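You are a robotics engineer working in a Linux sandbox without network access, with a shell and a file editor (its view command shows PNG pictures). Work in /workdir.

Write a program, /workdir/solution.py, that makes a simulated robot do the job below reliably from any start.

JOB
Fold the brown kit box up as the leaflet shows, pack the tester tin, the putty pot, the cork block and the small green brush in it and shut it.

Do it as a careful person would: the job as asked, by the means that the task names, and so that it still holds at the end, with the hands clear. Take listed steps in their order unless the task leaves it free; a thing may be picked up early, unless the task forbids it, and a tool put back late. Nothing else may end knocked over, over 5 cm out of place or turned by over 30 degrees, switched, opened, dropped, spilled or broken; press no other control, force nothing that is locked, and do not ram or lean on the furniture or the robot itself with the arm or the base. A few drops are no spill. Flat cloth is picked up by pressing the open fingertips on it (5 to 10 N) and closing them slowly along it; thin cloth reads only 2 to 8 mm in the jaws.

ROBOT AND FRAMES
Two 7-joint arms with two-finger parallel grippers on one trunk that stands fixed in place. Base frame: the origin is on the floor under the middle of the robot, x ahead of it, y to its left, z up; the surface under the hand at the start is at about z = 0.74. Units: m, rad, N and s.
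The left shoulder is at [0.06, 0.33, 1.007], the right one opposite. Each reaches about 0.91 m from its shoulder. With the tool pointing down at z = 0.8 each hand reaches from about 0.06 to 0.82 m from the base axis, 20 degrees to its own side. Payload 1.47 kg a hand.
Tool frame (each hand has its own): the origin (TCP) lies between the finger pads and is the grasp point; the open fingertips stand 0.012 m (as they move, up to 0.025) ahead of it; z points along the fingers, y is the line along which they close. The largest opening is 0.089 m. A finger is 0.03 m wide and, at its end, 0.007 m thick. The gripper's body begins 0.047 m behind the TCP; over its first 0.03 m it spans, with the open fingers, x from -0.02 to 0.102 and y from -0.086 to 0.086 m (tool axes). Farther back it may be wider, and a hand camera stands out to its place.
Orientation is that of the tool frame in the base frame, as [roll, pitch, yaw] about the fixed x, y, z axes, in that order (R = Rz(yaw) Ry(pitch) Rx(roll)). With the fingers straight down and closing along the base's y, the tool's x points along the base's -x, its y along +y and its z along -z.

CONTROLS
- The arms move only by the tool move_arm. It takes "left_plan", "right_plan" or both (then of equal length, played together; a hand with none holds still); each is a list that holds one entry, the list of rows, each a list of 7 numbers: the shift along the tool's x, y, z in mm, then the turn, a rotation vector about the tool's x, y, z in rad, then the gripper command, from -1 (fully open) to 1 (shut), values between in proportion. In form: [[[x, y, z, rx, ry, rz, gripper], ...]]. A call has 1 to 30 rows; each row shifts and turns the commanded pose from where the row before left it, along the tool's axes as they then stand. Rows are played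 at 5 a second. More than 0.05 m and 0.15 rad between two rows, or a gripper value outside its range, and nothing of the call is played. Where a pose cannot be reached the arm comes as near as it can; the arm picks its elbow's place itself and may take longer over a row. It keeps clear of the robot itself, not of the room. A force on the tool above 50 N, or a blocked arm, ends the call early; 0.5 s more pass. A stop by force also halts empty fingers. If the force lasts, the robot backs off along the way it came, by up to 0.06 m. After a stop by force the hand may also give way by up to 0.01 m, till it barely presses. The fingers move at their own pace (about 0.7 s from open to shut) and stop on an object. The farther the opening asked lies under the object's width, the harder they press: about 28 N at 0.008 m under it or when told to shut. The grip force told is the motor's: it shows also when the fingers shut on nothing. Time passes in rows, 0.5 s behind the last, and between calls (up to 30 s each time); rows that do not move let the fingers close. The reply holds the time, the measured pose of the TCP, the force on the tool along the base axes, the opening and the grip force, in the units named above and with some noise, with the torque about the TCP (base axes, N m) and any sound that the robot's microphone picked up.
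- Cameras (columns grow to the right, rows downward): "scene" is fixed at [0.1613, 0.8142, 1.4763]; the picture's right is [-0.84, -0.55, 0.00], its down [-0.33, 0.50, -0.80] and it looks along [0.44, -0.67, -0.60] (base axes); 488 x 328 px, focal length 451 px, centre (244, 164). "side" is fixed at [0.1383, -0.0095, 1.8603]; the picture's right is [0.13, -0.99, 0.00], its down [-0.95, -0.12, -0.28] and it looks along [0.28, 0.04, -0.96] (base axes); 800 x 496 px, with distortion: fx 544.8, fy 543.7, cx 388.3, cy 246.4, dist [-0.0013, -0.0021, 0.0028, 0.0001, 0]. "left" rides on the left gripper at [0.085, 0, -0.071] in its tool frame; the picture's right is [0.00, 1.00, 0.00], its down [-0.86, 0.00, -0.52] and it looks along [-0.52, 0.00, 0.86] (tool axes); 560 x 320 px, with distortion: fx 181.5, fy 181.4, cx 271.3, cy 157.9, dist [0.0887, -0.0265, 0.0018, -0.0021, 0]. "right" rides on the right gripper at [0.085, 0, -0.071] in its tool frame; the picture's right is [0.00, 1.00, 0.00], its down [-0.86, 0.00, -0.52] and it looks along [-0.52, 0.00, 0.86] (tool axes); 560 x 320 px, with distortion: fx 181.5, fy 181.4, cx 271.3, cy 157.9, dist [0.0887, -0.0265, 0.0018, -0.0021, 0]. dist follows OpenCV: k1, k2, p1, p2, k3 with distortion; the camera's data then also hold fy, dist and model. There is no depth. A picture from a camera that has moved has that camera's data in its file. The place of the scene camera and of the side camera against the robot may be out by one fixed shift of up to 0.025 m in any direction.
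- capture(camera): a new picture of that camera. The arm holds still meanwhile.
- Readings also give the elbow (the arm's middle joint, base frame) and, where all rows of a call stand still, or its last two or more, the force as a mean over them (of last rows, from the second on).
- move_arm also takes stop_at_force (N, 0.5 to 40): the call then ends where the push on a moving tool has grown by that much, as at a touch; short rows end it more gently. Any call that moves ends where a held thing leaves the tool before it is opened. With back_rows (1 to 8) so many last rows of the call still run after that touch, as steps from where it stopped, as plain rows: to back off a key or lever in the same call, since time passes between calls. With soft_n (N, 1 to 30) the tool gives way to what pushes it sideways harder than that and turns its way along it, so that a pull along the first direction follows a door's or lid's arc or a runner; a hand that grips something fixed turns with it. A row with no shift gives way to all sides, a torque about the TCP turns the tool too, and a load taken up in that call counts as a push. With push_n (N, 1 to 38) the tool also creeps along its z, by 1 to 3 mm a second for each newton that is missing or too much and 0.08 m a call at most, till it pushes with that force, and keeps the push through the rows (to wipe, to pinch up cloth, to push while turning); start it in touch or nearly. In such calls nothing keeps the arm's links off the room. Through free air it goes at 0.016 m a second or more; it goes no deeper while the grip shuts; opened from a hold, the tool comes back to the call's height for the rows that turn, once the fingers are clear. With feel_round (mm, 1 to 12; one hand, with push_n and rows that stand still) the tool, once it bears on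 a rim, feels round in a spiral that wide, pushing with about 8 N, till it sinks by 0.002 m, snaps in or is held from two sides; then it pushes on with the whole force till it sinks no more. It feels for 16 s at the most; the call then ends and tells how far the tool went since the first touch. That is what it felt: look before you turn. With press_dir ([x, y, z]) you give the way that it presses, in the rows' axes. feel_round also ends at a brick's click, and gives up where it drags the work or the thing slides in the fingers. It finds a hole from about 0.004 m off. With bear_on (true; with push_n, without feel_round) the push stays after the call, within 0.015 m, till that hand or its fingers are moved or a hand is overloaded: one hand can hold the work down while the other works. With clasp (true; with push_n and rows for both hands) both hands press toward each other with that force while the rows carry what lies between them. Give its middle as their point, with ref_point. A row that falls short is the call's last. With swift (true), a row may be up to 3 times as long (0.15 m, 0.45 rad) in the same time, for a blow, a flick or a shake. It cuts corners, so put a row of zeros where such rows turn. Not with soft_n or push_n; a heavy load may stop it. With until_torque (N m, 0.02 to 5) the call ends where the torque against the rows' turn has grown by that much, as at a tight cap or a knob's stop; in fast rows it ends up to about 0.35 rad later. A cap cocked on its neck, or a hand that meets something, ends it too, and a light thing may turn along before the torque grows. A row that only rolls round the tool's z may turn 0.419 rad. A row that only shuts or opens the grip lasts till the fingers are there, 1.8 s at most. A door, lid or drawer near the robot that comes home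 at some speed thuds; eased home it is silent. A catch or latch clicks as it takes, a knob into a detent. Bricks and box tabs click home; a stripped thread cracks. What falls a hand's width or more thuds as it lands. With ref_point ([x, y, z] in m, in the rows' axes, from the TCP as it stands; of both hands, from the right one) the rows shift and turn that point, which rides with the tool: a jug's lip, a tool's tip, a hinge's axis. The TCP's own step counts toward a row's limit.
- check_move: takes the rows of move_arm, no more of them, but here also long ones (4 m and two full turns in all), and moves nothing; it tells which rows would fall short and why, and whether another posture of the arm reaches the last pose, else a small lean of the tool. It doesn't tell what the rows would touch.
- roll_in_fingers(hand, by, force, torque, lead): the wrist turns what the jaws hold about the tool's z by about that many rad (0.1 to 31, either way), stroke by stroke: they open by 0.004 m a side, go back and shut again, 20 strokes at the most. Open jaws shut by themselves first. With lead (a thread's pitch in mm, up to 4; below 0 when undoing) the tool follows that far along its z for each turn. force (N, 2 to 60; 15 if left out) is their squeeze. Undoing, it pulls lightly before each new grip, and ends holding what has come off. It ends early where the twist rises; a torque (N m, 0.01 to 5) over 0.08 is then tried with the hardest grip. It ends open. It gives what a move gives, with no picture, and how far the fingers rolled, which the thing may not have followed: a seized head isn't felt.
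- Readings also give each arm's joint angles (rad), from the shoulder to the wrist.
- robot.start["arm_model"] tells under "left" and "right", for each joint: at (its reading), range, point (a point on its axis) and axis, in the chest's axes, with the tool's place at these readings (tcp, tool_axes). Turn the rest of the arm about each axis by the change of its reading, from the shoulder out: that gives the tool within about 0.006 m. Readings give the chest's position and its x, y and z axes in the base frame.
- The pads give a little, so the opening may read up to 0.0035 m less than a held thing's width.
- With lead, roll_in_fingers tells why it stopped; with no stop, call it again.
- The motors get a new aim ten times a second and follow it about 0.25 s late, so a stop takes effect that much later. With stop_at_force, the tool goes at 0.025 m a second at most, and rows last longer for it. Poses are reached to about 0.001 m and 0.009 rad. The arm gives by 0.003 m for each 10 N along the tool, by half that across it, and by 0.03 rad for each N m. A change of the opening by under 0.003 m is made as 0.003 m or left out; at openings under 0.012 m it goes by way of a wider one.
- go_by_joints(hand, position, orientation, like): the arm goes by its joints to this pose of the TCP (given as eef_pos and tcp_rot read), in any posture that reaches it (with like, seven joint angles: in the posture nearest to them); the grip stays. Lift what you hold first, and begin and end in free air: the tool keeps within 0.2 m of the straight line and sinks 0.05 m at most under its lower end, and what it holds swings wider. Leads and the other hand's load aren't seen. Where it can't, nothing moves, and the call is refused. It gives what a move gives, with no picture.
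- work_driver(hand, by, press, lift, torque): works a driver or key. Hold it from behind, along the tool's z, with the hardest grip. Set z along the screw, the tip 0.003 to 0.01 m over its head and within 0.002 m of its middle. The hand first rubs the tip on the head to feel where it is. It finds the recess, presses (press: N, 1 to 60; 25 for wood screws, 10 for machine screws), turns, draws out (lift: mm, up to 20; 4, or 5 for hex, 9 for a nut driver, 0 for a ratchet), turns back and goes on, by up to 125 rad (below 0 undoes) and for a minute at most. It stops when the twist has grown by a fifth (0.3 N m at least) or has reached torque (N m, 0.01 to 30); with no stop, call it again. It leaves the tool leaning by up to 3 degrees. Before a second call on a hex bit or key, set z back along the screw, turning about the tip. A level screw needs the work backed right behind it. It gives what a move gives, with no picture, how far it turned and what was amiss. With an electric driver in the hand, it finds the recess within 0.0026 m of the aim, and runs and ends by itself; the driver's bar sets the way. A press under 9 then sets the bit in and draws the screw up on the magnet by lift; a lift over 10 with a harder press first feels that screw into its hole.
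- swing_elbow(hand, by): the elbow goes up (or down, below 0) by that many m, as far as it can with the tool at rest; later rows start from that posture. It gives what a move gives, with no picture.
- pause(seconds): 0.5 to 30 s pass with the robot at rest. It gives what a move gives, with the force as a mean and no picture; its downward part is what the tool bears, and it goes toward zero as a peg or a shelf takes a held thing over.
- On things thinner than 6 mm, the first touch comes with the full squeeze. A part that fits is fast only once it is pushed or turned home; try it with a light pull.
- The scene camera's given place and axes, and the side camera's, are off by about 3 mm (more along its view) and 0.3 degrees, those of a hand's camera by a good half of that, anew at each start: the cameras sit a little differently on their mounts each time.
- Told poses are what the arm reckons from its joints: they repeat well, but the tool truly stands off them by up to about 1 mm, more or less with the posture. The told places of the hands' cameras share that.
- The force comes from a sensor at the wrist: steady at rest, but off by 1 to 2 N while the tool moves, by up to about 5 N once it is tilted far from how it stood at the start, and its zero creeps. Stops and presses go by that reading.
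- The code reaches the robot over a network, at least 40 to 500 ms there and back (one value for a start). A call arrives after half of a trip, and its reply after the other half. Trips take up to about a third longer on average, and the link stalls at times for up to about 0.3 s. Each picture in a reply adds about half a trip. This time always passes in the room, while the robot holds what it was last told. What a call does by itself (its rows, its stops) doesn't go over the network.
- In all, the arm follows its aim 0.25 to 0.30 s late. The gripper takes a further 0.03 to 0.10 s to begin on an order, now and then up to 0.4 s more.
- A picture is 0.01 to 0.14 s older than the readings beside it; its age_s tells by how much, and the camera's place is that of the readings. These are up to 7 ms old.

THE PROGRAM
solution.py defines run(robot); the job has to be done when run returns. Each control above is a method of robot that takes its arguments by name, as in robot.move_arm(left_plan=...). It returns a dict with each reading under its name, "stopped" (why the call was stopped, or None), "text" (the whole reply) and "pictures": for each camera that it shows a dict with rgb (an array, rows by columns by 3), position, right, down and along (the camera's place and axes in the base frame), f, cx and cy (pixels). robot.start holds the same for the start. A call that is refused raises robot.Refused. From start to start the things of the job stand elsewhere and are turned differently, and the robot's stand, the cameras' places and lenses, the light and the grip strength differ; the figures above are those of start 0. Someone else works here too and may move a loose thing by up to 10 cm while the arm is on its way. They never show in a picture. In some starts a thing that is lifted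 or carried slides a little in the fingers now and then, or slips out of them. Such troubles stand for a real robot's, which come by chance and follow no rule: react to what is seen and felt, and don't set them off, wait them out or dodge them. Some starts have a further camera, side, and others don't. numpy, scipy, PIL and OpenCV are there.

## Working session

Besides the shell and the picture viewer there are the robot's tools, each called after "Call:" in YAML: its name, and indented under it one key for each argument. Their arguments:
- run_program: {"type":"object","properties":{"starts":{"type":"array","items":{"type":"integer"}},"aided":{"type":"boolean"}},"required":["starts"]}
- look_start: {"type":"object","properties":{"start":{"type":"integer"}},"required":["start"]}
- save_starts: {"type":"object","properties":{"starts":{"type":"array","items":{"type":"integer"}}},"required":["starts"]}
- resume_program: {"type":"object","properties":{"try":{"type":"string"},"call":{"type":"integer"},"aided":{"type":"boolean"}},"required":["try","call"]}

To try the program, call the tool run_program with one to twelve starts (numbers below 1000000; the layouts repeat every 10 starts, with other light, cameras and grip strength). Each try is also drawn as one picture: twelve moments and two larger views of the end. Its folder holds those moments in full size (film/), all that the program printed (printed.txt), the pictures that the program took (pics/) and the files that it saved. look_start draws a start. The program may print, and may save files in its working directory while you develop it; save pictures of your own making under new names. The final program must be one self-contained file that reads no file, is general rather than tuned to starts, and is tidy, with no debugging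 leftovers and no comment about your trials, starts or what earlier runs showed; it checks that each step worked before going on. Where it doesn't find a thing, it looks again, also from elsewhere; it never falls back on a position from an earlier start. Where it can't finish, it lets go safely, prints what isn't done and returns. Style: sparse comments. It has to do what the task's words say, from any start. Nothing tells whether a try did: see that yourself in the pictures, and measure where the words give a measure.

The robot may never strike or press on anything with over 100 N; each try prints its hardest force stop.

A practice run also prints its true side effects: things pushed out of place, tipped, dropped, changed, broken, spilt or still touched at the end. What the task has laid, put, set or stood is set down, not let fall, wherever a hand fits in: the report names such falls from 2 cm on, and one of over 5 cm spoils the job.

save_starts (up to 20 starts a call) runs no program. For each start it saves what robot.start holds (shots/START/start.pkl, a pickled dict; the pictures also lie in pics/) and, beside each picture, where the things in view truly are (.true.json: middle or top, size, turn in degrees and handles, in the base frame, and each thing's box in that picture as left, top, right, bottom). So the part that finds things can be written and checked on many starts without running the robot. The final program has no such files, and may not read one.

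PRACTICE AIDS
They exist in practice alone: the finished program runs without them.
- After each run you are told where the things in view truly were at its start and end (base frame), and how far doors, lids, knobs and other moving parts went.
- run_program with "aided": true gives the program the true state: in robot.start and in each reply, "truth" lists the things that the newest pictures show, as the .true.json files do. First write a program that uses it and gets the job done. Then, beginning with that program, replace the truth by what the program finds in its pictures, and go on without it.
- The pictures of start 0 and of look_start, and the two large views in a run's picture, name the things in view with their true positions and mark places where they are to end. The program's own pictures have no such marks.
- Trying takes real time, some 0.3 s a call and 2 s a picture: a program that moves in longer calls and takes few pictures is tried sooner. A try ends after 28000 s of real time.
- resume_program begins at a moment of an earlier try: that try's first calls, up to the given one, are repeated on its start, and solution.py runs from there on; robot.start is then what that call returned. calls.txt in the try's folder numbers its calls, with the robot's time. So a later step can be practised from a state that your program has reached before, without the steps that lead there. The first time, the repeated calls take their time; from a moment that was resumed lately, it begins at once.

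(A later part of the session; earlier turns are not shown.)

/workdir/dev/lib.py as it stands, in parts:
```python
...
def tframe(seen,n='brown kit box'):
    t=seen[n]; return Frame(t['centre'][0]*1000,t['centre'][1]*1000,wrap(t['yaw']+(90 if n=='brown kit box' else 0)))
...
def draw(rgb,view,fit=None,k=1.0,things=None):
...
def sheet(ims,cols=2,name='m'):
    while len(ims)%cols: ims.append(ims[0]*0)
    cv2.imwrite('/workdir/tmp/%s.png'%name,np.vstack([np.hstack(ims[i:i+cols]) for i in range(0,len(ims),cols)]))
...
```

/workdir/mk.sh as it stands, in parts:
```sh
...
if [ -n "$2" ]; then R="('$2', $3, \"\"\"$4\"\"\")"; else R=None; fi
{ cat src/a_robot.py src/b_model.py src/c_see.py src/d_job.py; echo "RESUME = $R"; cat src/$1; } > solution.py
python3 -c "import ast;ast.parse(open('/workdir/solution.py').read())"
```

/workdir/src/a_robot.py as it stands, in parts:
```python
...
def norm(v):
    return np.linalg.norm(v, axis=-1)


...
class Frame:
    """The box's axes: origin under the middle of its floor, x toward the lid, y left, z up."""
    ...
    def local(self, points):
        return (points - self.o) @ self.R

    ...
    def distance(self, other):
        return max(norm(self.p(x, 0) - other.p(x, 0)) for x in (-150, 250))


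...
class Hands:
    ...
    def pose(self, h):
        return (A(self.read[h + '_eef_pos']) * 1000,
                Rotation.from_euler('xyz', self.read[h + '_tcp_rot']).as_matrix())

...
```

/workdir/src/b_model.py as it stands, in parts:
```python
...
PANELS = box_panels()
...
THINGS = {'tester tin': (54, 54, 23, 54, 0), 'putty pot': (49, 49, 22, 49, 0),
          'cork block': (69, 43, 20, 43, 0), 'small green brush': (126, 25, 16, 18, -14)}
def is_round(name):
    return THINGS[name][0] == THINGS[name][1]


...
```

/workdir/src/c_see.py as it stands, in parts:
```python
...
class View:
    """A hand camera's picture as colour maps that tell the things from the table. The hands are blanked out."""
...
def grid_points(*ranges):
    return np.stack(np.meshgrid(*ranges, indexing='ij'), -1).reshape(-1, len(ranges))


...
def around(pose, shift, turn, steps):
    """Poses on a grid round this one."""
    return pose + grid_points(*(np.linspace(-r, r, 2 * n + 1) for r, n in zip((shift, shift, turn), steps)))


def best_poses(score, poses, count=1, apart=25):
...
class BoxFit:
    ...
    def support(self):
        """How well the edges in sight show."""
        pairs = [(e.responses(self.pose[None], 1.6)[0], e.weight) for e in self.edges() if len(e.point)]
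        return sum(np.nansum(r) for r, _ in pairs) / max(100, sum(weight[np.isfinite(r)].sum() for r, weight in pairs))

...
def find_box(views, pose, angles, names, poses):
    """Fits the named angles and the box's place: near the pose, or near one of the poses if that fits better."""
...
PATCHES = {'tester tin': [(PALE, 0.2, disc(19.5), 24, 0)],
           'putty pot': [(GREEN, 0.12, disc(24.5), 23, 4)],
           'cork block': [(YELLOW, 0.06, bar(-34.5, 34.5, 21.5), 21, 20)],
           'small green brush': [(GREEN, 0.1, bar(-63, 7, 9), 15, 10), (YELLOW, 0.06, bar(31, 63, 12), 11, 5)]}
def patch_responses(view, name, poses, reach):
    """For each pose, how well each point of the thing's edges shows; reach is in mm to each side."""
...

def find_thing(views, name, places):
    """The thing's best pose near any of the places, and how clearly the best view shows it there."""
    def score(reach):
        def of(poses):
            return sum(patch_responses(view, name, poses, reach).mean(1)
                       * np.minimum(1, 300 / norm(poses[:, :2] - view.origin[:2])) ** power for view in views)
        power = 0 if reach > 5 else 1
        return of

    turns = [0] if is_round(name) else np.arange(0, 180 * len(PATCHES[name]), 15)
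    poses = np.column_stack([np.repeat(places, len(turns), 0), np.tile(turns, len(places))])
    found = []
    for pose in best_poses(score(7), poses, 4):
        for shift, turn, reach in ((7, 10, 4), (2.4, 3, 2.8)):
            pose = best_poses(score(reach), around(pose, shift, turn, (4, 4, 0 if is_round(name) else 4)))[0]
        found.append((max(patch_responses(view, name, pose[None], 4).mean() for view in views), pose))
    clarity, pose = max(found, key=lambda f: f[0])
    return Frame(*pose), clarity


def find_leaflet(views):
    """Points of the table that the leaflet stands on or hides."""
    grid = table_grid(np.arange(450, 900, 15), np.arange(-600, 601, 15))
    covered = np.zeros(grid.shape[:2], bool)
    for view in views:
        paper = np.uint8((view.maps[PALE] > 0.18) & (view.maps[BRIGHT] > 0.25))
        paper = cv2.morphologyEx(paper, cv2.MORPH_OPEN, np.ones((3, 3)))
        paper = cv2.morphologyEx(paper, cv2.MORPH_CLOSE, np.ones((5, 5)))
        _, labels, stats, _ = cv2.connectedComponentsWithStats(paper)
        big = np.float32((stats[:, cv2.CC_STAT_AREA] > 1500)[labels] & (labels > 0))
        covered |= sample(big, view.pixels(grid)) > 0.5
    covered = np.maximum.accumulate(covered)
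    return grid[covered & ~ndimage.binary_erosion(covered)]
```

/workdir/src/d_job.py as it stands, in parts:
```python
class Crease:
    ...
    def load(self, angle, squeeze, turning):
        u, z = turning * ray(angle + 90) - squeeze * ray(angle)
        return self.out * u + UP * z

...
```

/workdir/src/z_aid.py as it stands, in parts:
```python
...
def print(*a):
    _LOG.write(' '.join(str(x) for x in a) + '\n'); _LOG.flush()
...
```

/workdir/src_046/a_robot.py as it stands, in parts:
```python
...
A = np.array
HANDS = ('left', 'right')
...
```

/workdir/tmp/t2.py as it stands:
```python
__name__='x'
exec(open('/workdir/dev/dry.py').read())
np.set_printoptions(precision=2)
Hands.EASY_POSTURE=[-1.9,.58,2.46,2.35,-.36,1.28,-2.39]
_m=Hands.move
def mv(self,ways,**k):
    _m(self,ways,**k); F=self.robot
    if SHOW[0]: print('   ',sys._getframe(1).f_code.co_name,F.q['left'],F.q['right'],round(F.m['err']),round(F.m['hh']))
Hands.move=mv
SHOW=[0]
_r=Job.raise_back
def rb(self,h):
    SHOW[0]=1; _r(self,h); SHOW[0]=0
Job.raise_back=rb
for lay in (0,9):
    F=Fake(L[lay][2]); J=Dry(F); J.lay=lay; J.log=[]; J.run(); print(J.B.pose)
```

```bash
cd /workdir && cat src/z_aid.py; cat dev/lib.py; ls dev runs
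```

```text
np.set_printoptions(precision=1, suppress=True, linewidth=200)
import sys, pickle, traceback
_LOG = open('log.txt', 'w')
def print(*a):
    _LOG.write(' '.join(str(x) for x in a) + '\n'); _LOG.flush()
TRUE = {'right lid wing': 'right wing', 'left lid wing': 'left wing', 'lid flap': 'flap'}
SEEN, SHOWN, CALLS, JOB = {}, {}, [0], []
def short(n): return ''.join(w[0] for w in n.split()) if ' ' in n else n
def absorb(reply):
    for t in reply.get('truth', []):
        n = t['name'].replace('brown kit box ', '')
        SEEN[TRUE.get(n, n)] = t
def true_frame(n):
    t = SEEN[n]
    return Frame(t['centre'][0] * 1000, t['centre'][1] * 1000, wrap(t['yaw'] + (90 if n == 'brown kit box' else 0)))
def note(tag, hands):
    J = JOB[0]; H, B = J.H, J.B or Frame(0, 0, 0)
    out = '#%d %.0f %s' % (CALLS[0], H.read['t'], tag)
    for h in hands:
        p, R = H.pose(h)
        q = H.read[h + '_joint angles']
        out += ' %s%s F%s' % (h[0].upper(), np.round(B.local(p + R[:, 2] * tip_depth(H.width(h))), 1).tolist(), np.round(B.R.T @ H.force(h), 1).tolist())
        if H.width(h) > 1: out += ' w%.0f' % H.width(h)
        if max(abs(q[0]), abs(q[2]), abs(q[4]), abs(q[6])) > 2.95 or abs(q[1]) > 1.9 or q[3] < 0.5: out += ' q%s' % np.round(q, 1).tolist()
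    for n, t in sorted(SEEN.items()):
        if 'now' in t and abs(t['now'] - SHOWN.get(n, 0)) > 1.5:
            SHOWN[n] = t['now']
            out += ' %s=%.0f' % (short(n), t['now'])
    if 'brown kit box' in SEEN and J.B:
        F = true_frame('brown kit box')
        if F.distance(B) > 2.5: out += ' box(%.0f,%.0f,%.0f)' % (*B.local(F.o)[:2], F.yaw - B.yaw)
    extra = [l[:150] for l in H.reply['text'].split('\n') if not l.startswith(('t:', 'left_', 'right_', 'left joints', 'right joints', 'chest', 'stopped', 'stops so far'))]
    print(out.replace(', ', ','), *extra, (H.reply['stopped'] or '')[:90])
_take = Hands.take
def take(self, reply):
    f = sys._getframe(1)
    moved = list(f.f_locals.get('part', [])) if f.f_code.co_name == 'move' else []
    while f.f_code.co_name in ('move', 'wait'): f = f.f_back
    try:
        _take(self, reply)
    finally:
        if JOB and (moved or reply['stopped']): note(f.f_code.co_name, [h for h in HANDS if h in moved or reply['stopped']])
Hands.take = take

class Tape:
    def __init__(s, robot):
        s.robot, s.Refused, s.items, s.old, s.start = robot, robot.Refused, [], [], robot.start
        if RESUME:
            start, old = pickle.load(open('/workdir/runs/%s/tape.pkl' % RESUME[0], 'rb'))[:2]
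            absorb(start)
            s.start = dict(start)
            for _, _, reply in old[:RESUME[1]]:
                absorb(reply); s.start.update(reply)
            s.first = [View(r['pictures'][k['camera']], k['camera'], {}) for n, k, r in old[:6] if n == 'capture'][:2]
        absorb(s.start)
    def __getattr__(s, name):
        def call(**kw):
            reply = getattr(s.robot, name)(**kw)
            s.items.append((name, kw, reply))
            CALLS[0] = len(s.items)
            absorb(reply)
            return reply
        return call
    def save(s):
        pickle.dump((dict(s.start), [(a, b, dict(c)) for a, b, c in s.items], LOOKS), open('tape.pkl', 'wb'))

LOOKS = []
class Aided(Job):
    def truth(self, panels=()):
        self.B = true_frame('brown kit box')
        for n in panels:
            if n in SEEN: self.angles[n] = SEEN[n]['now']
        for n in THINGS:
            if n in SEEN: self.things[n] = true_frame(n)
    def survey(self):
        self.leaflet = find_leaflet([self.H.look(h) for h in HANDS])
        self.truth()
        note('survey', HANDS)
    def locate(self, panels=(), thing=None):
        before = (self.B.pose.copy(), dict(self.angles), {n: p.pose.copy() for n, p in self.things.items()})
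        for h in HANDS: self.H.look(h)
        self.truth(panels)
        LOOKS.append((CALLS[0], list(panels), thing, before, {n: dict(t) for n, t in SEEN.items()}))
        print('  look', np.round(self.B.pose), {short(n): round(self.angles[n]) for n in panels}, *([thing, self.B.local(self.things[thing].o)[:2], wrap(self.things[thing].yaw - self.B.yaw), SEEN[thing]['tilt']] if thing else []))
    def step(self, what, *a, **k):
        print('==', what)
        Job.step(self, what, *a, **dict(k, tries=min(TRIES, k.get('tries', 3))))
TRIES = 3
def run(robot):
    T = Tape(robot)
    try:
        JOB.append(Aided(T))
        J = JOB[0]
        if RESUME:
            J.truth(PANELS); J.leaflet = find_leaflet(T.first); J.tin_hand = 'left'
            exec(RESUME[2])
        else:
            J.run()
        print('DONE')
    except Unfinished as e:
        print('UNFINISHED', e)
    except BaseException:
        print(traceback.format_exc())
    T.save()
import pickle,glob,sys,os
for f in ('a_robot','b_model','c_see','d_job'): exec(compile(open('/workdir/src/%s.py'%f).read(),f,'exec'))
np.set_printoptions(precision=1,suppress=True,linewidth=190)
TRUE = {'right lid wing': 'right wing', 'left lid wing': 'left wing', 'lid flap': 'flap'}
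def load(run):
    """-> start, list of (call, camera, View, rgb, truth dict, readings)"""
    d=pickle.load(open(glob.glob('/workdir/runs/%s/tape.pkl'%run)[0],'rb')); s,it=d[:2]
    read=dict(s); seen={}; out=[]
    def absorb(r):
        for t in r.get('truth',[]):
            n=t['name'].replace('brown kit box ',''); seen[TRUE.get(n,n)]=t
    absorb(s)
    for i,(n,k,r) in enumerate(it):
        read.update(r); absorb(r)
        if n=='capture' and k['camera'] in HANDS:
            hands={h:(A(read[h+'_eef_pos'])*1000,Rotation.from_euler('xyz',read[h+'_tcp_rot']).as_matrix(),read[h+'_grip_width']*1000) for h in HANDS}
            p=r['pictures'][k['camera']]
            out.append((i+1,k['camera'],View(p,k['camera'],hands),p['rgb'],dict(seen)))
    return s,out,(d[2] if len(d)>2 else None)
def tframe(seen,n='brown kit box'):
    t=seen[n]; return Frame(t['centre'][0]*1000,t['centre'][1]*1000,wrap(t['yaw']+(90 if n=='brown kit box' else 0)))
def tangles(seen,base=None):
    a=dict(base or dict.fromkeys(PANELS,0.0))
    for n in PANELS:
        if n in seen and 'now' in seen[n]: a[n]=seen[n]['now']
    return a
def looks(run):
    s,V,L=load(run); by={c:(v,rgb) for c,_,v,rgb,_ in V}
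    return [dict(call=c,panels=p,thing=t,prior=b,truth=tr,views=[by[c-1][0],by[c][0]],rgb=[by[c-1][1],by[c][1]]) for c,p,t,b,tr in L]
def draw(rgb,view,fit=None,k=1.0,things=None):
    im=(255*(cv2.cvtColor(rgb,cv2.COLOR_RGB2BGR)/255.)**0.7).astype(np.uint8)
    im[np.isnan(view.maps[0])]=im[np.isnan(view.maps[0])]//2+A([70,0,0],np.uint8)
    im=cv2.resize(im,None,fx=k,fy=k,interpolation=cv2.INTER_CUBIC)
    if fit is not None:
        e=BoxEdges(view,Frame(*fit.pose),fit.angles)
        if len(e.point):
            r=e.responses(fit.pose[None],1.6)[0]
            for uv,x,t in zip(view.pixels(Frame(*fit.pose).world(e.point)),r,e.on_table):
                if np.isfinite(x): cv2.circle(im,tuple(int(round(c)) for c in (uv+.5)*k-.5),1,(0,0,255) if x<0 else (0,255,0) if t else (255,255,0),-1)
    for n,F in (things or {}).items():
        for uv in view.pixels(thing_outline(n,F)):
            if abs(uv).max()<2000: cv2.circle(im,tuple(int(round(c)) for c in (uv+.5)*k-.5),1,(255,0,255),-1)
    return im
def sheet(ims,cols=2,name='m'):
    while len(ims)%cols: ims.append(ims[0]*0)
    cv2.imwrite('/workdir/tmp/%s.png'%name,np.vstack([np.hstack(ims[i:i+cols]) for i in range(0,len(ims),cols)]))
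def fresh(run):
    s,it=pickle.load(open('/workdir/runs/%s/tape.pkl'%run,'rb'))[:2]
    return [{TRUE.get(t['name'].replace('brown kit box ',''),t['name'].replace('brown kit box ','')):t for t in r.get('truth',[])} for _,_,r in it]
CEN={n:A([*(A(p[3]).min(0)+A(p[3]).max(0))/2,1.4]) for n,p in PANELS.items()}
for h in HANDS: CEN[h+' wing']=A([200.2,SIGN[h]*121,1.4])
def exact(fr,l):
    """pose from the panel centres seen in the two pictures"""
    T={**fr[l['call']-2],**fr[l['call']-1]}
    ang=tangles(l['truth'],l['prior'][1]); P=placements(ang); a=[];b=[]
    for n,t in T.items():
        k='floor' if n=='brown kit box' else n
        if k in PANELS: a.append((P[k][0]@CEN[k]+P[k][1])[:2]); b.append(A(t['centre'][:2])*1000)
    if len(a)<3: return None,ang,T
    a,b=A(a),A(b); ac,bc=a-a.mean(0),b-b.mean(0)
    yaw=np.degrees(np.arctan2((ac[:,0]*bc[:,1]-ac[:,1]*bc[:,0]).sum(),(ac*bc).sum()))
    o=b.mean(0)-rot(UP,yaw)[:2,:2]@a.mean(0)
    return A([*o,yaw]),ang,T
dev:
brief.py
core.py
dbg.py
dry.py
e1.py
e2.py
e3.py
e4.py
e5.py
e6.py
fitc.py
fitk.py
ikfit.py
kin.py
lib.py
lib0.py
lib1.py
mk.sh
mont.py
reck.py
show.py
steps.py
t1.py
t2.py
tape.py
top.py
v1.py
v2.py
v3.py
v4.py
v5.py
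v6.py
v7.py
v8.py
v9.py
vis.py
x1.py
x2.py
x3.py
x4.py

runs:
002_start0
003_start0
004_start0
005_start0
006_start0
007_start0
008_start0
009_start0
010_start0
011_start0
012_start0
013_start0
014_start0
015_start0
016_start0
017_start0
018_start0
019_start0
020_start0
021_start0
022_start0
023_start0
024_start0
025_start0
026_start0
027_start0
028_start0
029_start0
030_start0
031_start0
032_start0
033_start0
034_start0
035_start0
036_start0
037_start0
038_start0
039_start0
040_start0
041_start0
042_start20
042_start21
042_start22
042_start23
042_start24
042_start25
042_start26
042_start27
042_start28
042_start29
043_start0
043_start2
043_start4
043_start6
044_start0
044_start2
044_start4
044_start6
045_start0
045_start2
045_start4
045_start6
046_start0
046_start1
046_start6
046_start9
047_start3
047_start5
047_start7
047_start8
```

View /workdir/start0/pics/000_scene.png

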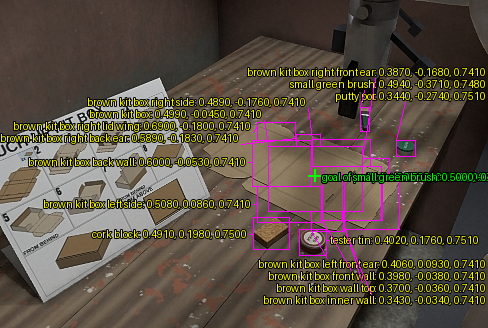

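```bash
cd /workdir && ls shots shots/3 shots/3/pics; cat dev/brief.py; cat dev/v9.py; cat dev/t2.py; OMP_NUM_THREADS=1 python3 - <<'E'
import pickle,numpy as np
d=pickle.load(open('runs/042_start23/tape.pkl','rb'))
s,it=d[:2]
print(s.keys(), s['pictures'].keys())
for n,k,r in it:
    print(n,{a:(b if a=='camera' else '..') for a,b in k.items()},np.round(r.get('left_eef_pos',0),3),np.round(r.get('left_tcp_rot',0),2),np.round(r.get('right_eef_pos',0),3),np.round(r.get('right_tcp_rot',0),2),list(r['pictures']) if 'pictures' in r else None, len(r.get('truth',[])))
s=pickle.load(open('shots/3/start.pkl','rb')); print(s.keys())
E
```

```text
shots:
0
1
10
11
12
13
14
15
16
17
18
19
2
3
4
5
6
7
8
9

shots/3:
pics
start.pkl

shots/3/pics:
000_left.json
000_left.png
000_left.true.json
000_right.json
000_right.png
000_right.true.json
000_scene.json
000_scene.png
000_scene.true.json
000_side.json
000_side.png
000_side.true.json
import sys,re,glob
for d in sorted(glob.glob('/workdir/runs/%s_*'%sys.argv[1])):
    L=open(d+'/log.txt').read().split('\n')
    print(d[-11:], '|', ' | '.join(l[-70:] for l in L if l and not l.startswith(('#','==','  '))), '| clicks', sum('click' in l for l in L))
exec(open('/workdir/dev/lib.py').read())
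import time
rng=np.random.default_rng(0); res={}; t0=time.time(); n=0
for run in sys.argv[2:]:
    L=looks(run); fr=fresh(run)
    for i,l in enumerate(L):
        p,ang,T=exact(fr,l)
        if p is None or (run=='046_start9' and i>33): continue
        names=tuple(l['panels']); names=LID if 'lid' in names else names
        pose,prior=l['prior'][0],dict(l['prior'][1])
        for k in PANELS:
            if k not in names or ('ear' in k and abs(prior[k])<5): prior[k]=(-26 if ang[k]<-10 else 90 if ang[k]>75 else ang[k]) if 'ear' in k or 'side' in k else 94 if 'wing' in k and ang[k]>80 else prior[k]
        if 'ear' in ''.join(names): prior[names[0]]=91; names=names[1:]
        if sys.argv[1]=='move': pose=pose+rng.uniform(-1,1,3)*[70,70,15]
        if sys.argv[1]=='angle':
            if not names: continue
            for k in names[-2:] if 'side' in ''.join(names[:1]) else names: prior[k]=90.-ang[k] if k not in('back wall','flap') else 0. if ang[k]>20 else 45.
            if names==LID: prior.update(zip(LID,(40,0,53) if ang['lid']>60 else (88,93,86)))
        f=find_box(l['views'],pose,prior,names,around(pose,108,24,(9,9,4))); n+=1
        e=max(norm(Frame(*f.pose).p(x,0)-Frame(*p).p(x,0)) for x in ((150,260) if ang['flap']>20 and not l['thing'] and names!=LID or names==('flap',) else (-80,80))); da={k:f.angles[k]-ang[k] for k in names}
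        for k,v in da.items(): res.setdefault((k.replace('left ','').replace('right ',''),ang[k]>20),[]).append(v)
        if e>6.5 or max(map(abs,da.values()),default=0)>11 or f.support()<0.13:
            print(run[2:],i,'err %.0f sup %.2f'%(e,f.support()),{k:(round(f.angles[k]),round(ang[k]),'' if k in T else 'stale') for k in names if abs(da[k])>5})
print(' | '.join('%s%s %.1f±%.1f'%(k[0],'^' if k[1] else '_',np.median(v),np.std(v)) for k,v in sorted(res.items())),'%.1fs/look'%((time.time()-t0)/n))
exec(open('/workdir/dev/lib.py').read())
import time
runs='045_start2 045_start4 046_start0 046_start1 046_start6 046_start9 047_start3 047_start5 047_start7 047_start8'.split()
rng=np.random.default_rng(0); res={}; t0=time.time(); N=0
for run in runs:
    fr=fresh(run)
    for i,l in enumerate(looks(run)):
        n=l['thing']
        if not n: continue
        p,ang,T=exact(fr,l); B=Frame(*p) if p is not None else tframe(l['truth'])
        F=tframe(l['truth'],n); inside=abs(B.local(F.o)[1])<105
        for v in l['views']: v.blank_walls(B,ang)
        c=F.o[:2]+rng.uniform(-1,1,2)*40; places=c+grid_points(*[np.arange(-140,141,8)]*2)
        G,cl=find_thing(l['views'],n,places); N+=1
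        _,fl=find_thing(l['views'],n,places[norm(places-F.o[:2])>55])
        d=F.local(G.o)[:2]; a=0 if is_round(n) else wrap(G.yaw-F.yaw) if 'brush' in n else wrap(2*(G.yaw-F.yaw))/2
        res.setdefault((n,inside),[]).append([*(G.o-F.o)[:2],a,cl,fl])
        if norm(d)>5.5 or abs(a)>4 or cl<0.5: print(run,i,n,inside,d,'%.0f %.2f'%(a,cl),n in T,l['truth'][n]['tilt'])
for k,v in sorted(res.items()):
    v=A(v); print(k,len(v),'mean',v[:,:3].mean(0),'sd',v[:,:3].std(0),'clarity min %.2f med %.2f false max %.2f med %.2f'%(v[:,3].min(),np.median(v[:,3]),v[:,4].max(),np.median(v[:,4])))
print((time.time()-t0)/N)
dict_keys(['stopped', 'text', 't', 'left_eef_pos', 'left_tcp_rot', 'left_wrist_force', 'left_moment', 'left_grip_width', 'left_grip_force', 'left_joint angles', 'left_elbow', 'right_eef_pos', 'right_tcp_rot', 'right_wrist_force', 'right_moment', 'right_grip_width', 'right_grip_force', 'right_joint angles', 'right_elbow', 'chest position', 'chest axes', 'truth', 'pictures', 'arm_model']) dict_keys(['scene', 'right', 'left', 'side'])
move_arm {'left_plan': '..', 'right_plan': '..', 'swift': '..'} [0.38 0.19 1.  ] [-3.14  0.   -3.12] [ 0.38  -0.19   0.999] [3.14 0.   3.12] [] 16
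capture {'camera': 'left'} 0 0 0 0 ['left'] 16
capture {'camera': 'right'} 0 0 0 0 ['right'] 16
move_arm {'right_plan': '..', 'left_plan': '..', 'swift': '..'} [0.446 0.095 0.84 ] [-2.71  0.   -2.92] [ 0.497 -0.129  0.85 ] [3.14 0.   3.13] [] 16
capture {'camera': 'left'} 0 0 0 0 ['left'] 16
capture {'camera': 'right'} 0 0 0 0 ['right'] 16
move_arm {'left_plan': '..', 'right_plan': '..', 'swift': '..'} [0.497 0.262 0.85 ] [ 3.14 -0.   -2.86] [ 0.525 -0.224  0.848] [-3.14  0.    2.93] [] 16
capture {'camera': 'left'} 0 0 0 0 ['left'] 16
capture {'camera': 'right'} 0 0 0 0 ['right'] 16
dict_keys(['stopped', 'text', 't', 'left_eef_pos', 'left_tcp_rot', 'left_wrist_force', 'left_moment', 'left_grip_width', 'left_grip_force', 'left_joint angles', 'left_elbow', 'right_eef_pos', 'right_tcp_rot', 'right_wrist_force', 'right_moment', 'right_grip_width', 'right_grip_force', 'right_joint angles', 'right_elbow', 'chest position', 'chest axes', 'pictures', 'arm_model'])
```

```bash
cd /workdir && cat > dev/s1.py <<'E'
exec(open('/workdir/dev/lib.py').read())
ims=[]
for n in (23,24,28):
    s,V,_=load('042_start%d'%n)
    for c,h,v,rgb,seen in V[:2]: ims.append(draw(rgb,v))
sheet(ims)
for n in range(20,30):
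    s,V,_=load('042_start%d'%n); seen=V[-1][4]
    B=tframe(seen)
    print(n,B.pose,{k[:4]:(tframe(seen,k).pose[:2],B.local(tframe(seen,k).o)[:2]) for k in THINGS}, [k for k in seen if k not in PANELS and k not in THINGS])
E
OMP_NUM_THREADS=1 python3 dev/s1.py | sed 's/array//g'
```

```text
20 [499. -45.  -4.] {'test': (([402., 176.]), ([-112.2,  213.7])), 'putt': (([ 344., -274.]), ([-138.6, -239.3])), 'cork': (([491., 198.]), ([-24.9, 241.9])), 'smal': (([ 494., -371.]), ([  17.8, -325.6]))} ['brown kit box', 'inside']
21 [465. -46.  -8.] {'test': (([372., 168.]), ([-121.9,  199. ])), 'putt': (([ 363., -247.]), ([ -73. , -213.2])), 'cork': (([519., 255.]), ([ 11.6, 305.6])), 'smal': (([ 544., -344.]), ([ 119.7, -284.1]))} ['brown kit box', 'inside', 'box leaflet']
22 [434. -53.  12.] {'test': (([372., 245.]), ([  1.3, 304.4])), 'putt': (([ 370., -313.]), ([-116.7, -241. ])), 'cork': (([511., 228.]), ([133.7, 258.9])), 'smal': (([ 509., -308.]), ([  20.3, -265. ]))} ['brown kit box', 'inside']
23 [458.  37.  13.] {'test': (([407., 314.]), ([ 12.6, 281.4])), 'putt': (([ 403., -270.]), ([-122.7, -286.8])), 'cork': (([527., 262.]), ([117.8, 203.7])), 'smal': (([ 545., -224.]), ([  26.1, -273.9]))} ['brown kit box', 'inside']
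24 [537.  38. -24.] {'test': (([508., 287.]), ([-127.8,  215.7])), 'putt': (([ 456., -247.]), ([  41.9, -293.3])), 'cork': (([623., 287.]), ([-22.7, 262.5])), 'smal': (([ 584., -275.]), ([ 170.2, -266.8]))} ['brown kit box', 'inside', 'box leaflet']
25 [484.  -2.  22.] {'test': (([465., 282.]), ([ 88.8, 270.4])), 'putt': (([ 401., -246.]), ([-168.4, -195.1])), 'cork': (([551., 320.]), ([182.7, 273.5])), 'smal': (([ 565., -309.]), ([ -39.9, -315. ]))} ['brown kit box', 'inside', 'box leaflet']
26 [548. -68.  19.] {'test': (([410., 163.]), ([-55.3, 263.3])), 'putt': (([ 396., -317.]), ([-224.8, -185.9])), 'cork': (([567., 217.]), ([110.8, 263.3])), 'smal': (([ 555., -360.]), ([ -88.4, -278.4]))} ['brown kit box', 'inside', 'box leaflet']
27 [544.  -8. -15.] {'test': (([483., 263.]), ([-129.1,  246. ])), 'putt': (([ 445., -198.]), ([ -46.5, -209.1])), 'cork': (([601., 247.]), ([-10.9, 261.1])), 'smal': (([ 568., -262.]), ([  88.9, -239.1]))} ['brown kit box', 'inside']
28 [ 519. -129.    1.] {'test': (([360., 149.]), ([-154.1,  280.7])), 'putt': (([ 341., -325.]), ([-181.4, -192.9])), 'cork': (([511., 165.]), ([ -2.9, 294.1])), 'smal': (([ 476., -387.]), ([ -47.5, -257.2]))} ['brown kit box', 'inside', 'box leaflet']
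29 [457.  85. -15.] {'test': (([377., 361.]), ([-148.7,  245.9])), 'putt': (([ 377., -151.]), ([ -16.2, -248.7])), 'cork': (([489., 372.]), ([-43.4, 285.5])), 'smal': (([ 513., -281.]), ([ 148.8, -339. ]))} ['brown kit box', 'inside', 'box leaflet']
```

View /workdir/tmp/m.png

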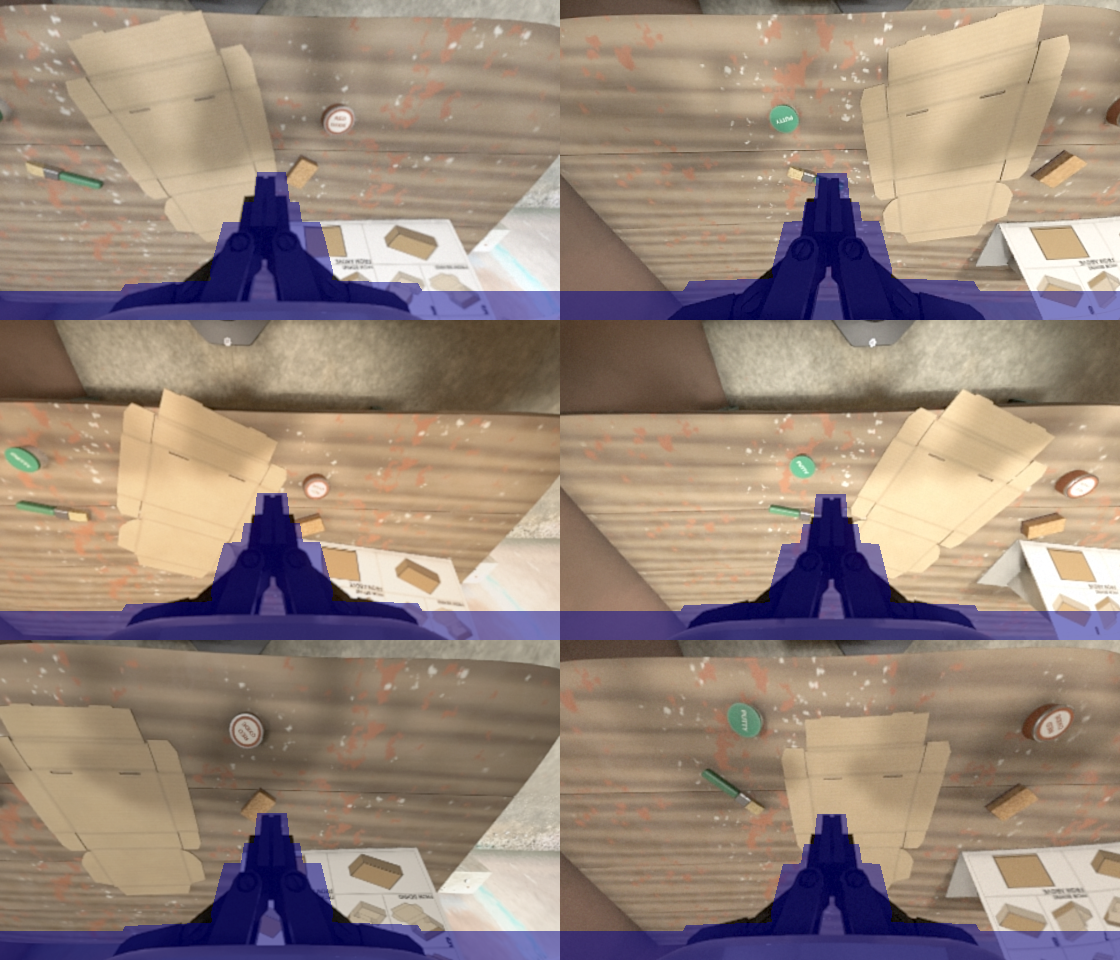

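```bash
cd /workdir && python3 - <<'E'
import re
s=open('src/c_see.py').read()
old=s[s.index('def find_thing('):s.index('def find_leaflet(')]
new='''def find_thing(views, name, places, expected=None):
    """The thing's best pose near any of the places, and how clearly the best view shows it there."""
    def score(reach):
        def of(poses):
            return sum(patch_responses(view, name, poses, reach).mean(1)
                       * np.minimum(1, 300 / norm(poses[:, :2] - view.origin[:2])) ** power for view in views)
        power = 0 if reach > 5 else 1
        return of

    turns = [0] if is_round(name) else np.arange(0, 180 * len(PATCHES[name]), 15)
    poses = np.column_stack([np.repeat(places, len(turns), 0), np.tile(turns, len(places))])
    found = []
    for pose in best_poses(score(7), poses, 5) + ([expected.pose] if expected else []):
        for shift, turn, reach in ((7, 10, 4), (2.4, 3, 2.8)):
            pose = best_poses(score(reach), around(pose, shift, turn, (4, 4, 0 if is_round(name) else 4)))[0]
        clarity = max(patch_responses(view, name, pose[None], 4).mean() for view in views)
        found.append((Frame(*pose), clarity + (0.15 if expected and norm(pose[:2] - expected.o[:2]) < 15 else 0)))
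    return max(found, key=lambda f: f[1])


'''
s=s.replace(old,new)
open('src/c_see.py','w').write(s)
E
cat > dev/s2.py <<'E'
exec(open('/workdir/dev/lib.py').read())
import time,json
def startviews(s):
    hands={h:(A(s[h+'_eef_pos'])*1000,Rotation.from_euler('xyz',s[h+'_tcp_rot']).as_matrix(),s[h+'_grip_width']*1000) for h in HANDS}
    return [View(s['pictures'][h],h,hands) for h in HANDS]
TR={n%10:load('042_start%d'%n) for n in range(20,30)}
flat=dict.fromkeys(PANELS,0.0)
mode=sys.argv[1]
for n in (range(20,30) if mode!='shots' else range(20)):
    s,V,_=TR[n%10]; seen=V[-1][4]
    views=startviews(pickle.load(open('/workdir/shots/%d/start.pkl'%n,'rb'))) if mode=='shots' else [v[2] for v in V[:2]]+(startviews(s) if mode=='both' else [])
    t0=time.time()
    pose=A([500.,0,0])
    f=find_box(views,pose,flat,(),pose+grid_points(np.arange(-180,181,12),np.arange(-264,265,12),np.arange(-50,51,5)))
    t1=time.time(); B=Frame(*f.pose)
    out='%d box %.0f sup %.2f |'%(n,B.distance(tframe(seen)),f.support())
    leaf=find_leaflet(views)
    places=grid_points(np.arange(280,761,8),np.arange(-520,521,8))
    for k in THINGS:
        F=tframe(seen,k)
        G,cl=find_thing(views,k,places)
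        _,fl=find_thing(views,k,places[norm(places-F.o[:2])>60])
        out+=' %s %.0f %.2f/%.2f(%d,%d)'%(k[:4],norm(G.o-F.o),cl,fl,*_.o[:2])
    print(out,'leaf',len(leaf),leaf.min(0)[:2] if len(leaf) else '',leaf.max(0)[1] if len(leaf) else '','%.0fs %.0fs'%(t1-t0,(time.time()-t1)/2),flush=True)
E
export OMP_NUM_THREADS=1; (python3 -u dev/s2.py both > tmp/s2b.txt 2>&1 &) ; python3 -u dev/s2.py home; sleep 45; cat tmp/s2b.txt
```

```text
20 box 2 sup 0.19 | test 456 0.85/0.85(340,-275) putt 3 0.95/0.35(489,-350) cork 1 0.79/0.67(354,-282) smal 6 0.87/0.30(454,140) leaf 82 [690. 180.] 600.0 2s 5s
21 box 3 sup 0.30 | test 416 0.76/0.76(360,-248) putt 2 0.94/0.43(565,-333) cork 1 0.74/0.51(573,-361) smal 2 0.87/0.55(601,-344) leaf 78 [675. 225.] 600.0 2s 5s
22 box 2 sup 0.25 | test 558 0.80/0.80(369,-313) putt 1 0.95/0.42(489,-277) cork 4 0.78/0.54(714,327) smal 5 0.87/0.61(473,-268) leaf 81 [645. 210.] 600.0 4s 6s
23 box 3 sup 0.23 | test 585 0.82/0.82(400,-271) putt 1 0.94/0.45(538,-173) cork 2 0.73/0.45(741,368) smal 3 0.84/0.49(477,-271) leaf 72 [675. 255.] 600.0 4s 7s
24 box 1 sup 0.21 | test 534 0.87/0.87(453,-244) putt 3 0.92/0.43(557,-273) cork 169 0.64/0.64(741,406) smal 3 0.79/0.55(565,-328) leaf 66 [705. 300.] 600.0 4s 6s
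25 box 2 sup 0.31 | test 532 0.86/0.86(400,-245) putt 2 0.94/0.43(537,-300) cork 3 0.85/0.52(544,-330) smal 3 0.88/0.57(518,-334) leaf 68 [735. 240.] 600.0 2s 4s
26 box 4 sup 0.33 | test 3 0.82/0.83(395,-314) putt 1 0.94/0.42(575,-329) cork 1 0.81/0.47(566,-330) smal 1 0.89/0.56(609,-336) leaf 91 [630. 180.] 600.0 3s 6s
27 box 3 sup 0.29 | test 2 0.86/0.82(440,-201) putt 3 0.92/0.51(542,-265) cork 2 0.70/0.64(440,-191) smal 3 0.83/0.60(546,-319) leaf 59 [750. 270.] 600.0 4s 8s
28 box 2 sup 0.33 | test 2 0.83/0.79(338,-322) putt 3 0.93/0.39(445,-382) cork 2 0.75/0.47(695,488) smal 4 0.90/0.29(481,219) leaf 104 [630. 135.] 600.0 5s 7s
29 box 2 sup 0.30 | test 512 0.77/0.77(375,-150) putt 2 0.92/0.36(477,-303) cork 1 0.82/0.65(381,-159) smal 3 0.78/0.54(484,-332) leaf 74 [600. 285.] 600.0 4s 6s
20 box 2 sup 0.17 | test 455 0.85/0.85(340,-274) putt 2 0.93/0.31(464,-337) cork 1 0.83/0.66(338,-265) smal 5 0.87/0.57(468,-320) leaf 85 [690. 180.] 600.0 5s 10s
21 box 1 sup 0.29 | test 412 0.56/0.56(362,-243) putt 3 0.94/0.48(553,-331) cork 1 0.85/0.52(573,-361) smal 2 0.90/0.54(601,-344) leaf 81 [660. 210.] 600.0 8s 15s
22 box 3 sup 0.25 | test 558 0.84/0.84(369,-313) putt 1 0.95/0.42(490,-278) cork 3 0.84/0.63(700,517) smal 5 0.87/0.58(473,-268) leaf 83 [645. 195.] 600.0 8s 10s
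23 box 3 sup 0.22 | test 585 0.81/0.81(400,-270) putt 3 0.95/0.45(542,-177) cork 3 0.85/0.63(738,365) smal 4 0.91/0.57(566,-175) leaf 76 [675. 225.] 600.0 6s 13s
24 box 1 sup 0.22 | test 534 0.86/0.86(454,-244) putt 3 0.93/0.42(558,-273) cork 3 0.78/0.64(743,408) smal 3 0.83/0.56(566,-328) leaf 67 [690. 270.] 600.0 8s 13s
25 box 2 sup 0.30 | test 532 0.85/0.85(401,-246) putt 2 0.94/0.45(540,-299) cork 2 0.87/0.59(546,-331) smal 2 0.92/0.44(580,-251) leaf 68 [735. 240.] 600.0 10s 14s
```

```bash
cd /workdir && for r in 046_start0 046_start1 046_start6 046_start9 047_start3 047_start5 047_start7 047_start8; do echo -n "$r: "; grep -B1 -m1 ' lift_front ' runs/$r/log.txt | head -1 | cut -c1-120; done; grep -A14 'rolling the front' runs/047_start7/log.txt | cut -c1-170
```

```text
046_start0: #62 129 meet_rim R[-184.8,-20.6,-0.2] F[-4.7,-2.1,3.9] 
046_start1: #62 147 meet_rim R[-185.3,-18.5,-0.5] F[-5.6,-1.2,3.4] 
046_start6: #62 128 meet_rim L[-188.3,9.0,0.0] F[-5.2,0.6,2.8] 
046_start9: #62 119 meet_rim R[-188.9,-9.6,0.1] F[-5.4,-0.5,3.3] 
047_start3: #77 163 meet_rim L[-187.1,11.0,0.1] F[-4.6,-1.2,3.5] R[32.8,-23.9,3.4] F[2.5,-5.4,37.5] 
047_start5: #59 116 meet_rim L[-189.6,9.7,-1.0] F[-5.6,-0.3,0.6] R[31.2,-23.7,3.2] F[3.1,-3.1,37.6] 
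047_start7: #61 150 meet_rim L[32.4,23.2,3.2] F[2.3,3.6,35.1] R[-186.0,-17.0,-0.1] F[-6.0,0.6,1.3] 
047_start8: #66 156 meet_rim L[-184.9,21.4,-0.9] F[-5.1,-1.3,1.3] R[31.7,-23.1,3.4] F[3.1,-4.8,38.1] 
== rolling the front wall into its slots
#58 146 travel L[32.2,74.9,118.2] F[0.1,0.1,-0.3] R[-195.5,-16.5,116.1] F[-0.0,-0.2,0.3] 
  look [545.  -6. -15.] {'fw': 0, 'wt': 0, 'iw': 0}
#61 150 meet_rim L[32.4,23.2,3.2] F[2.3,3.6,35.1] R[-186.0,-17.0,-0.1] F[-6.0,0.6,1.3] 
#62 154 lift_front R[-158.6,-17.0,45.2] F[-8.7,0.4,7.0] iw=24 wt=37 
#63 156 lift_front R[-195.7,-15.2,5.9] F[0.0,0.0,0.4] iw=8 wt=15 
#64 160 raise_front R[-51.7,-15.2,75.2] F[-3.6,0.5,2.2] fw=91 iw=19 wt=36 
#65 161 roll_front R[-30.6,-15.7,41.5] F[-0.5,-0.4,3.9] wt=87 
#66 163 roll_front R[-35.8,-15.5,23.7] F[2.9,-1.1,6.1] iw=35 wt=99 
#67 165 lock_front L[-60.6,90.0,99.8] F[0.4,0.1,-0.8] w72 lfe=92 
#68 168 lock_front L[-60.6,65.1,9.9] F[-0.2,-0.2,-0.0] w50 box(-3,-1,0) 
#69 170 lock_front L[-66.7,64.9,10.0] F[0.4,0.0,-0.7] w27 iw=61 lfe=90 rfe=90 
#70 172 lock_front L[-71.3,65.2,10.2] F[0.2,0.7,1.7] w21 fw=89 iw=83 wt=83 box(-3,-1,0) 
#73 179 lock_front L[-73.4,64.8,9.4] F[0.4,0.1,-0.6] w9 R[-72.0,-20.2,65.9] F[0.5,0.0,0.2] iw=109 wt=71 
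#74 180 lock_front L[-72.5,65.6,10.5] F[0.3,0.2,-0.3] w16 iw=102 wt=78 
```

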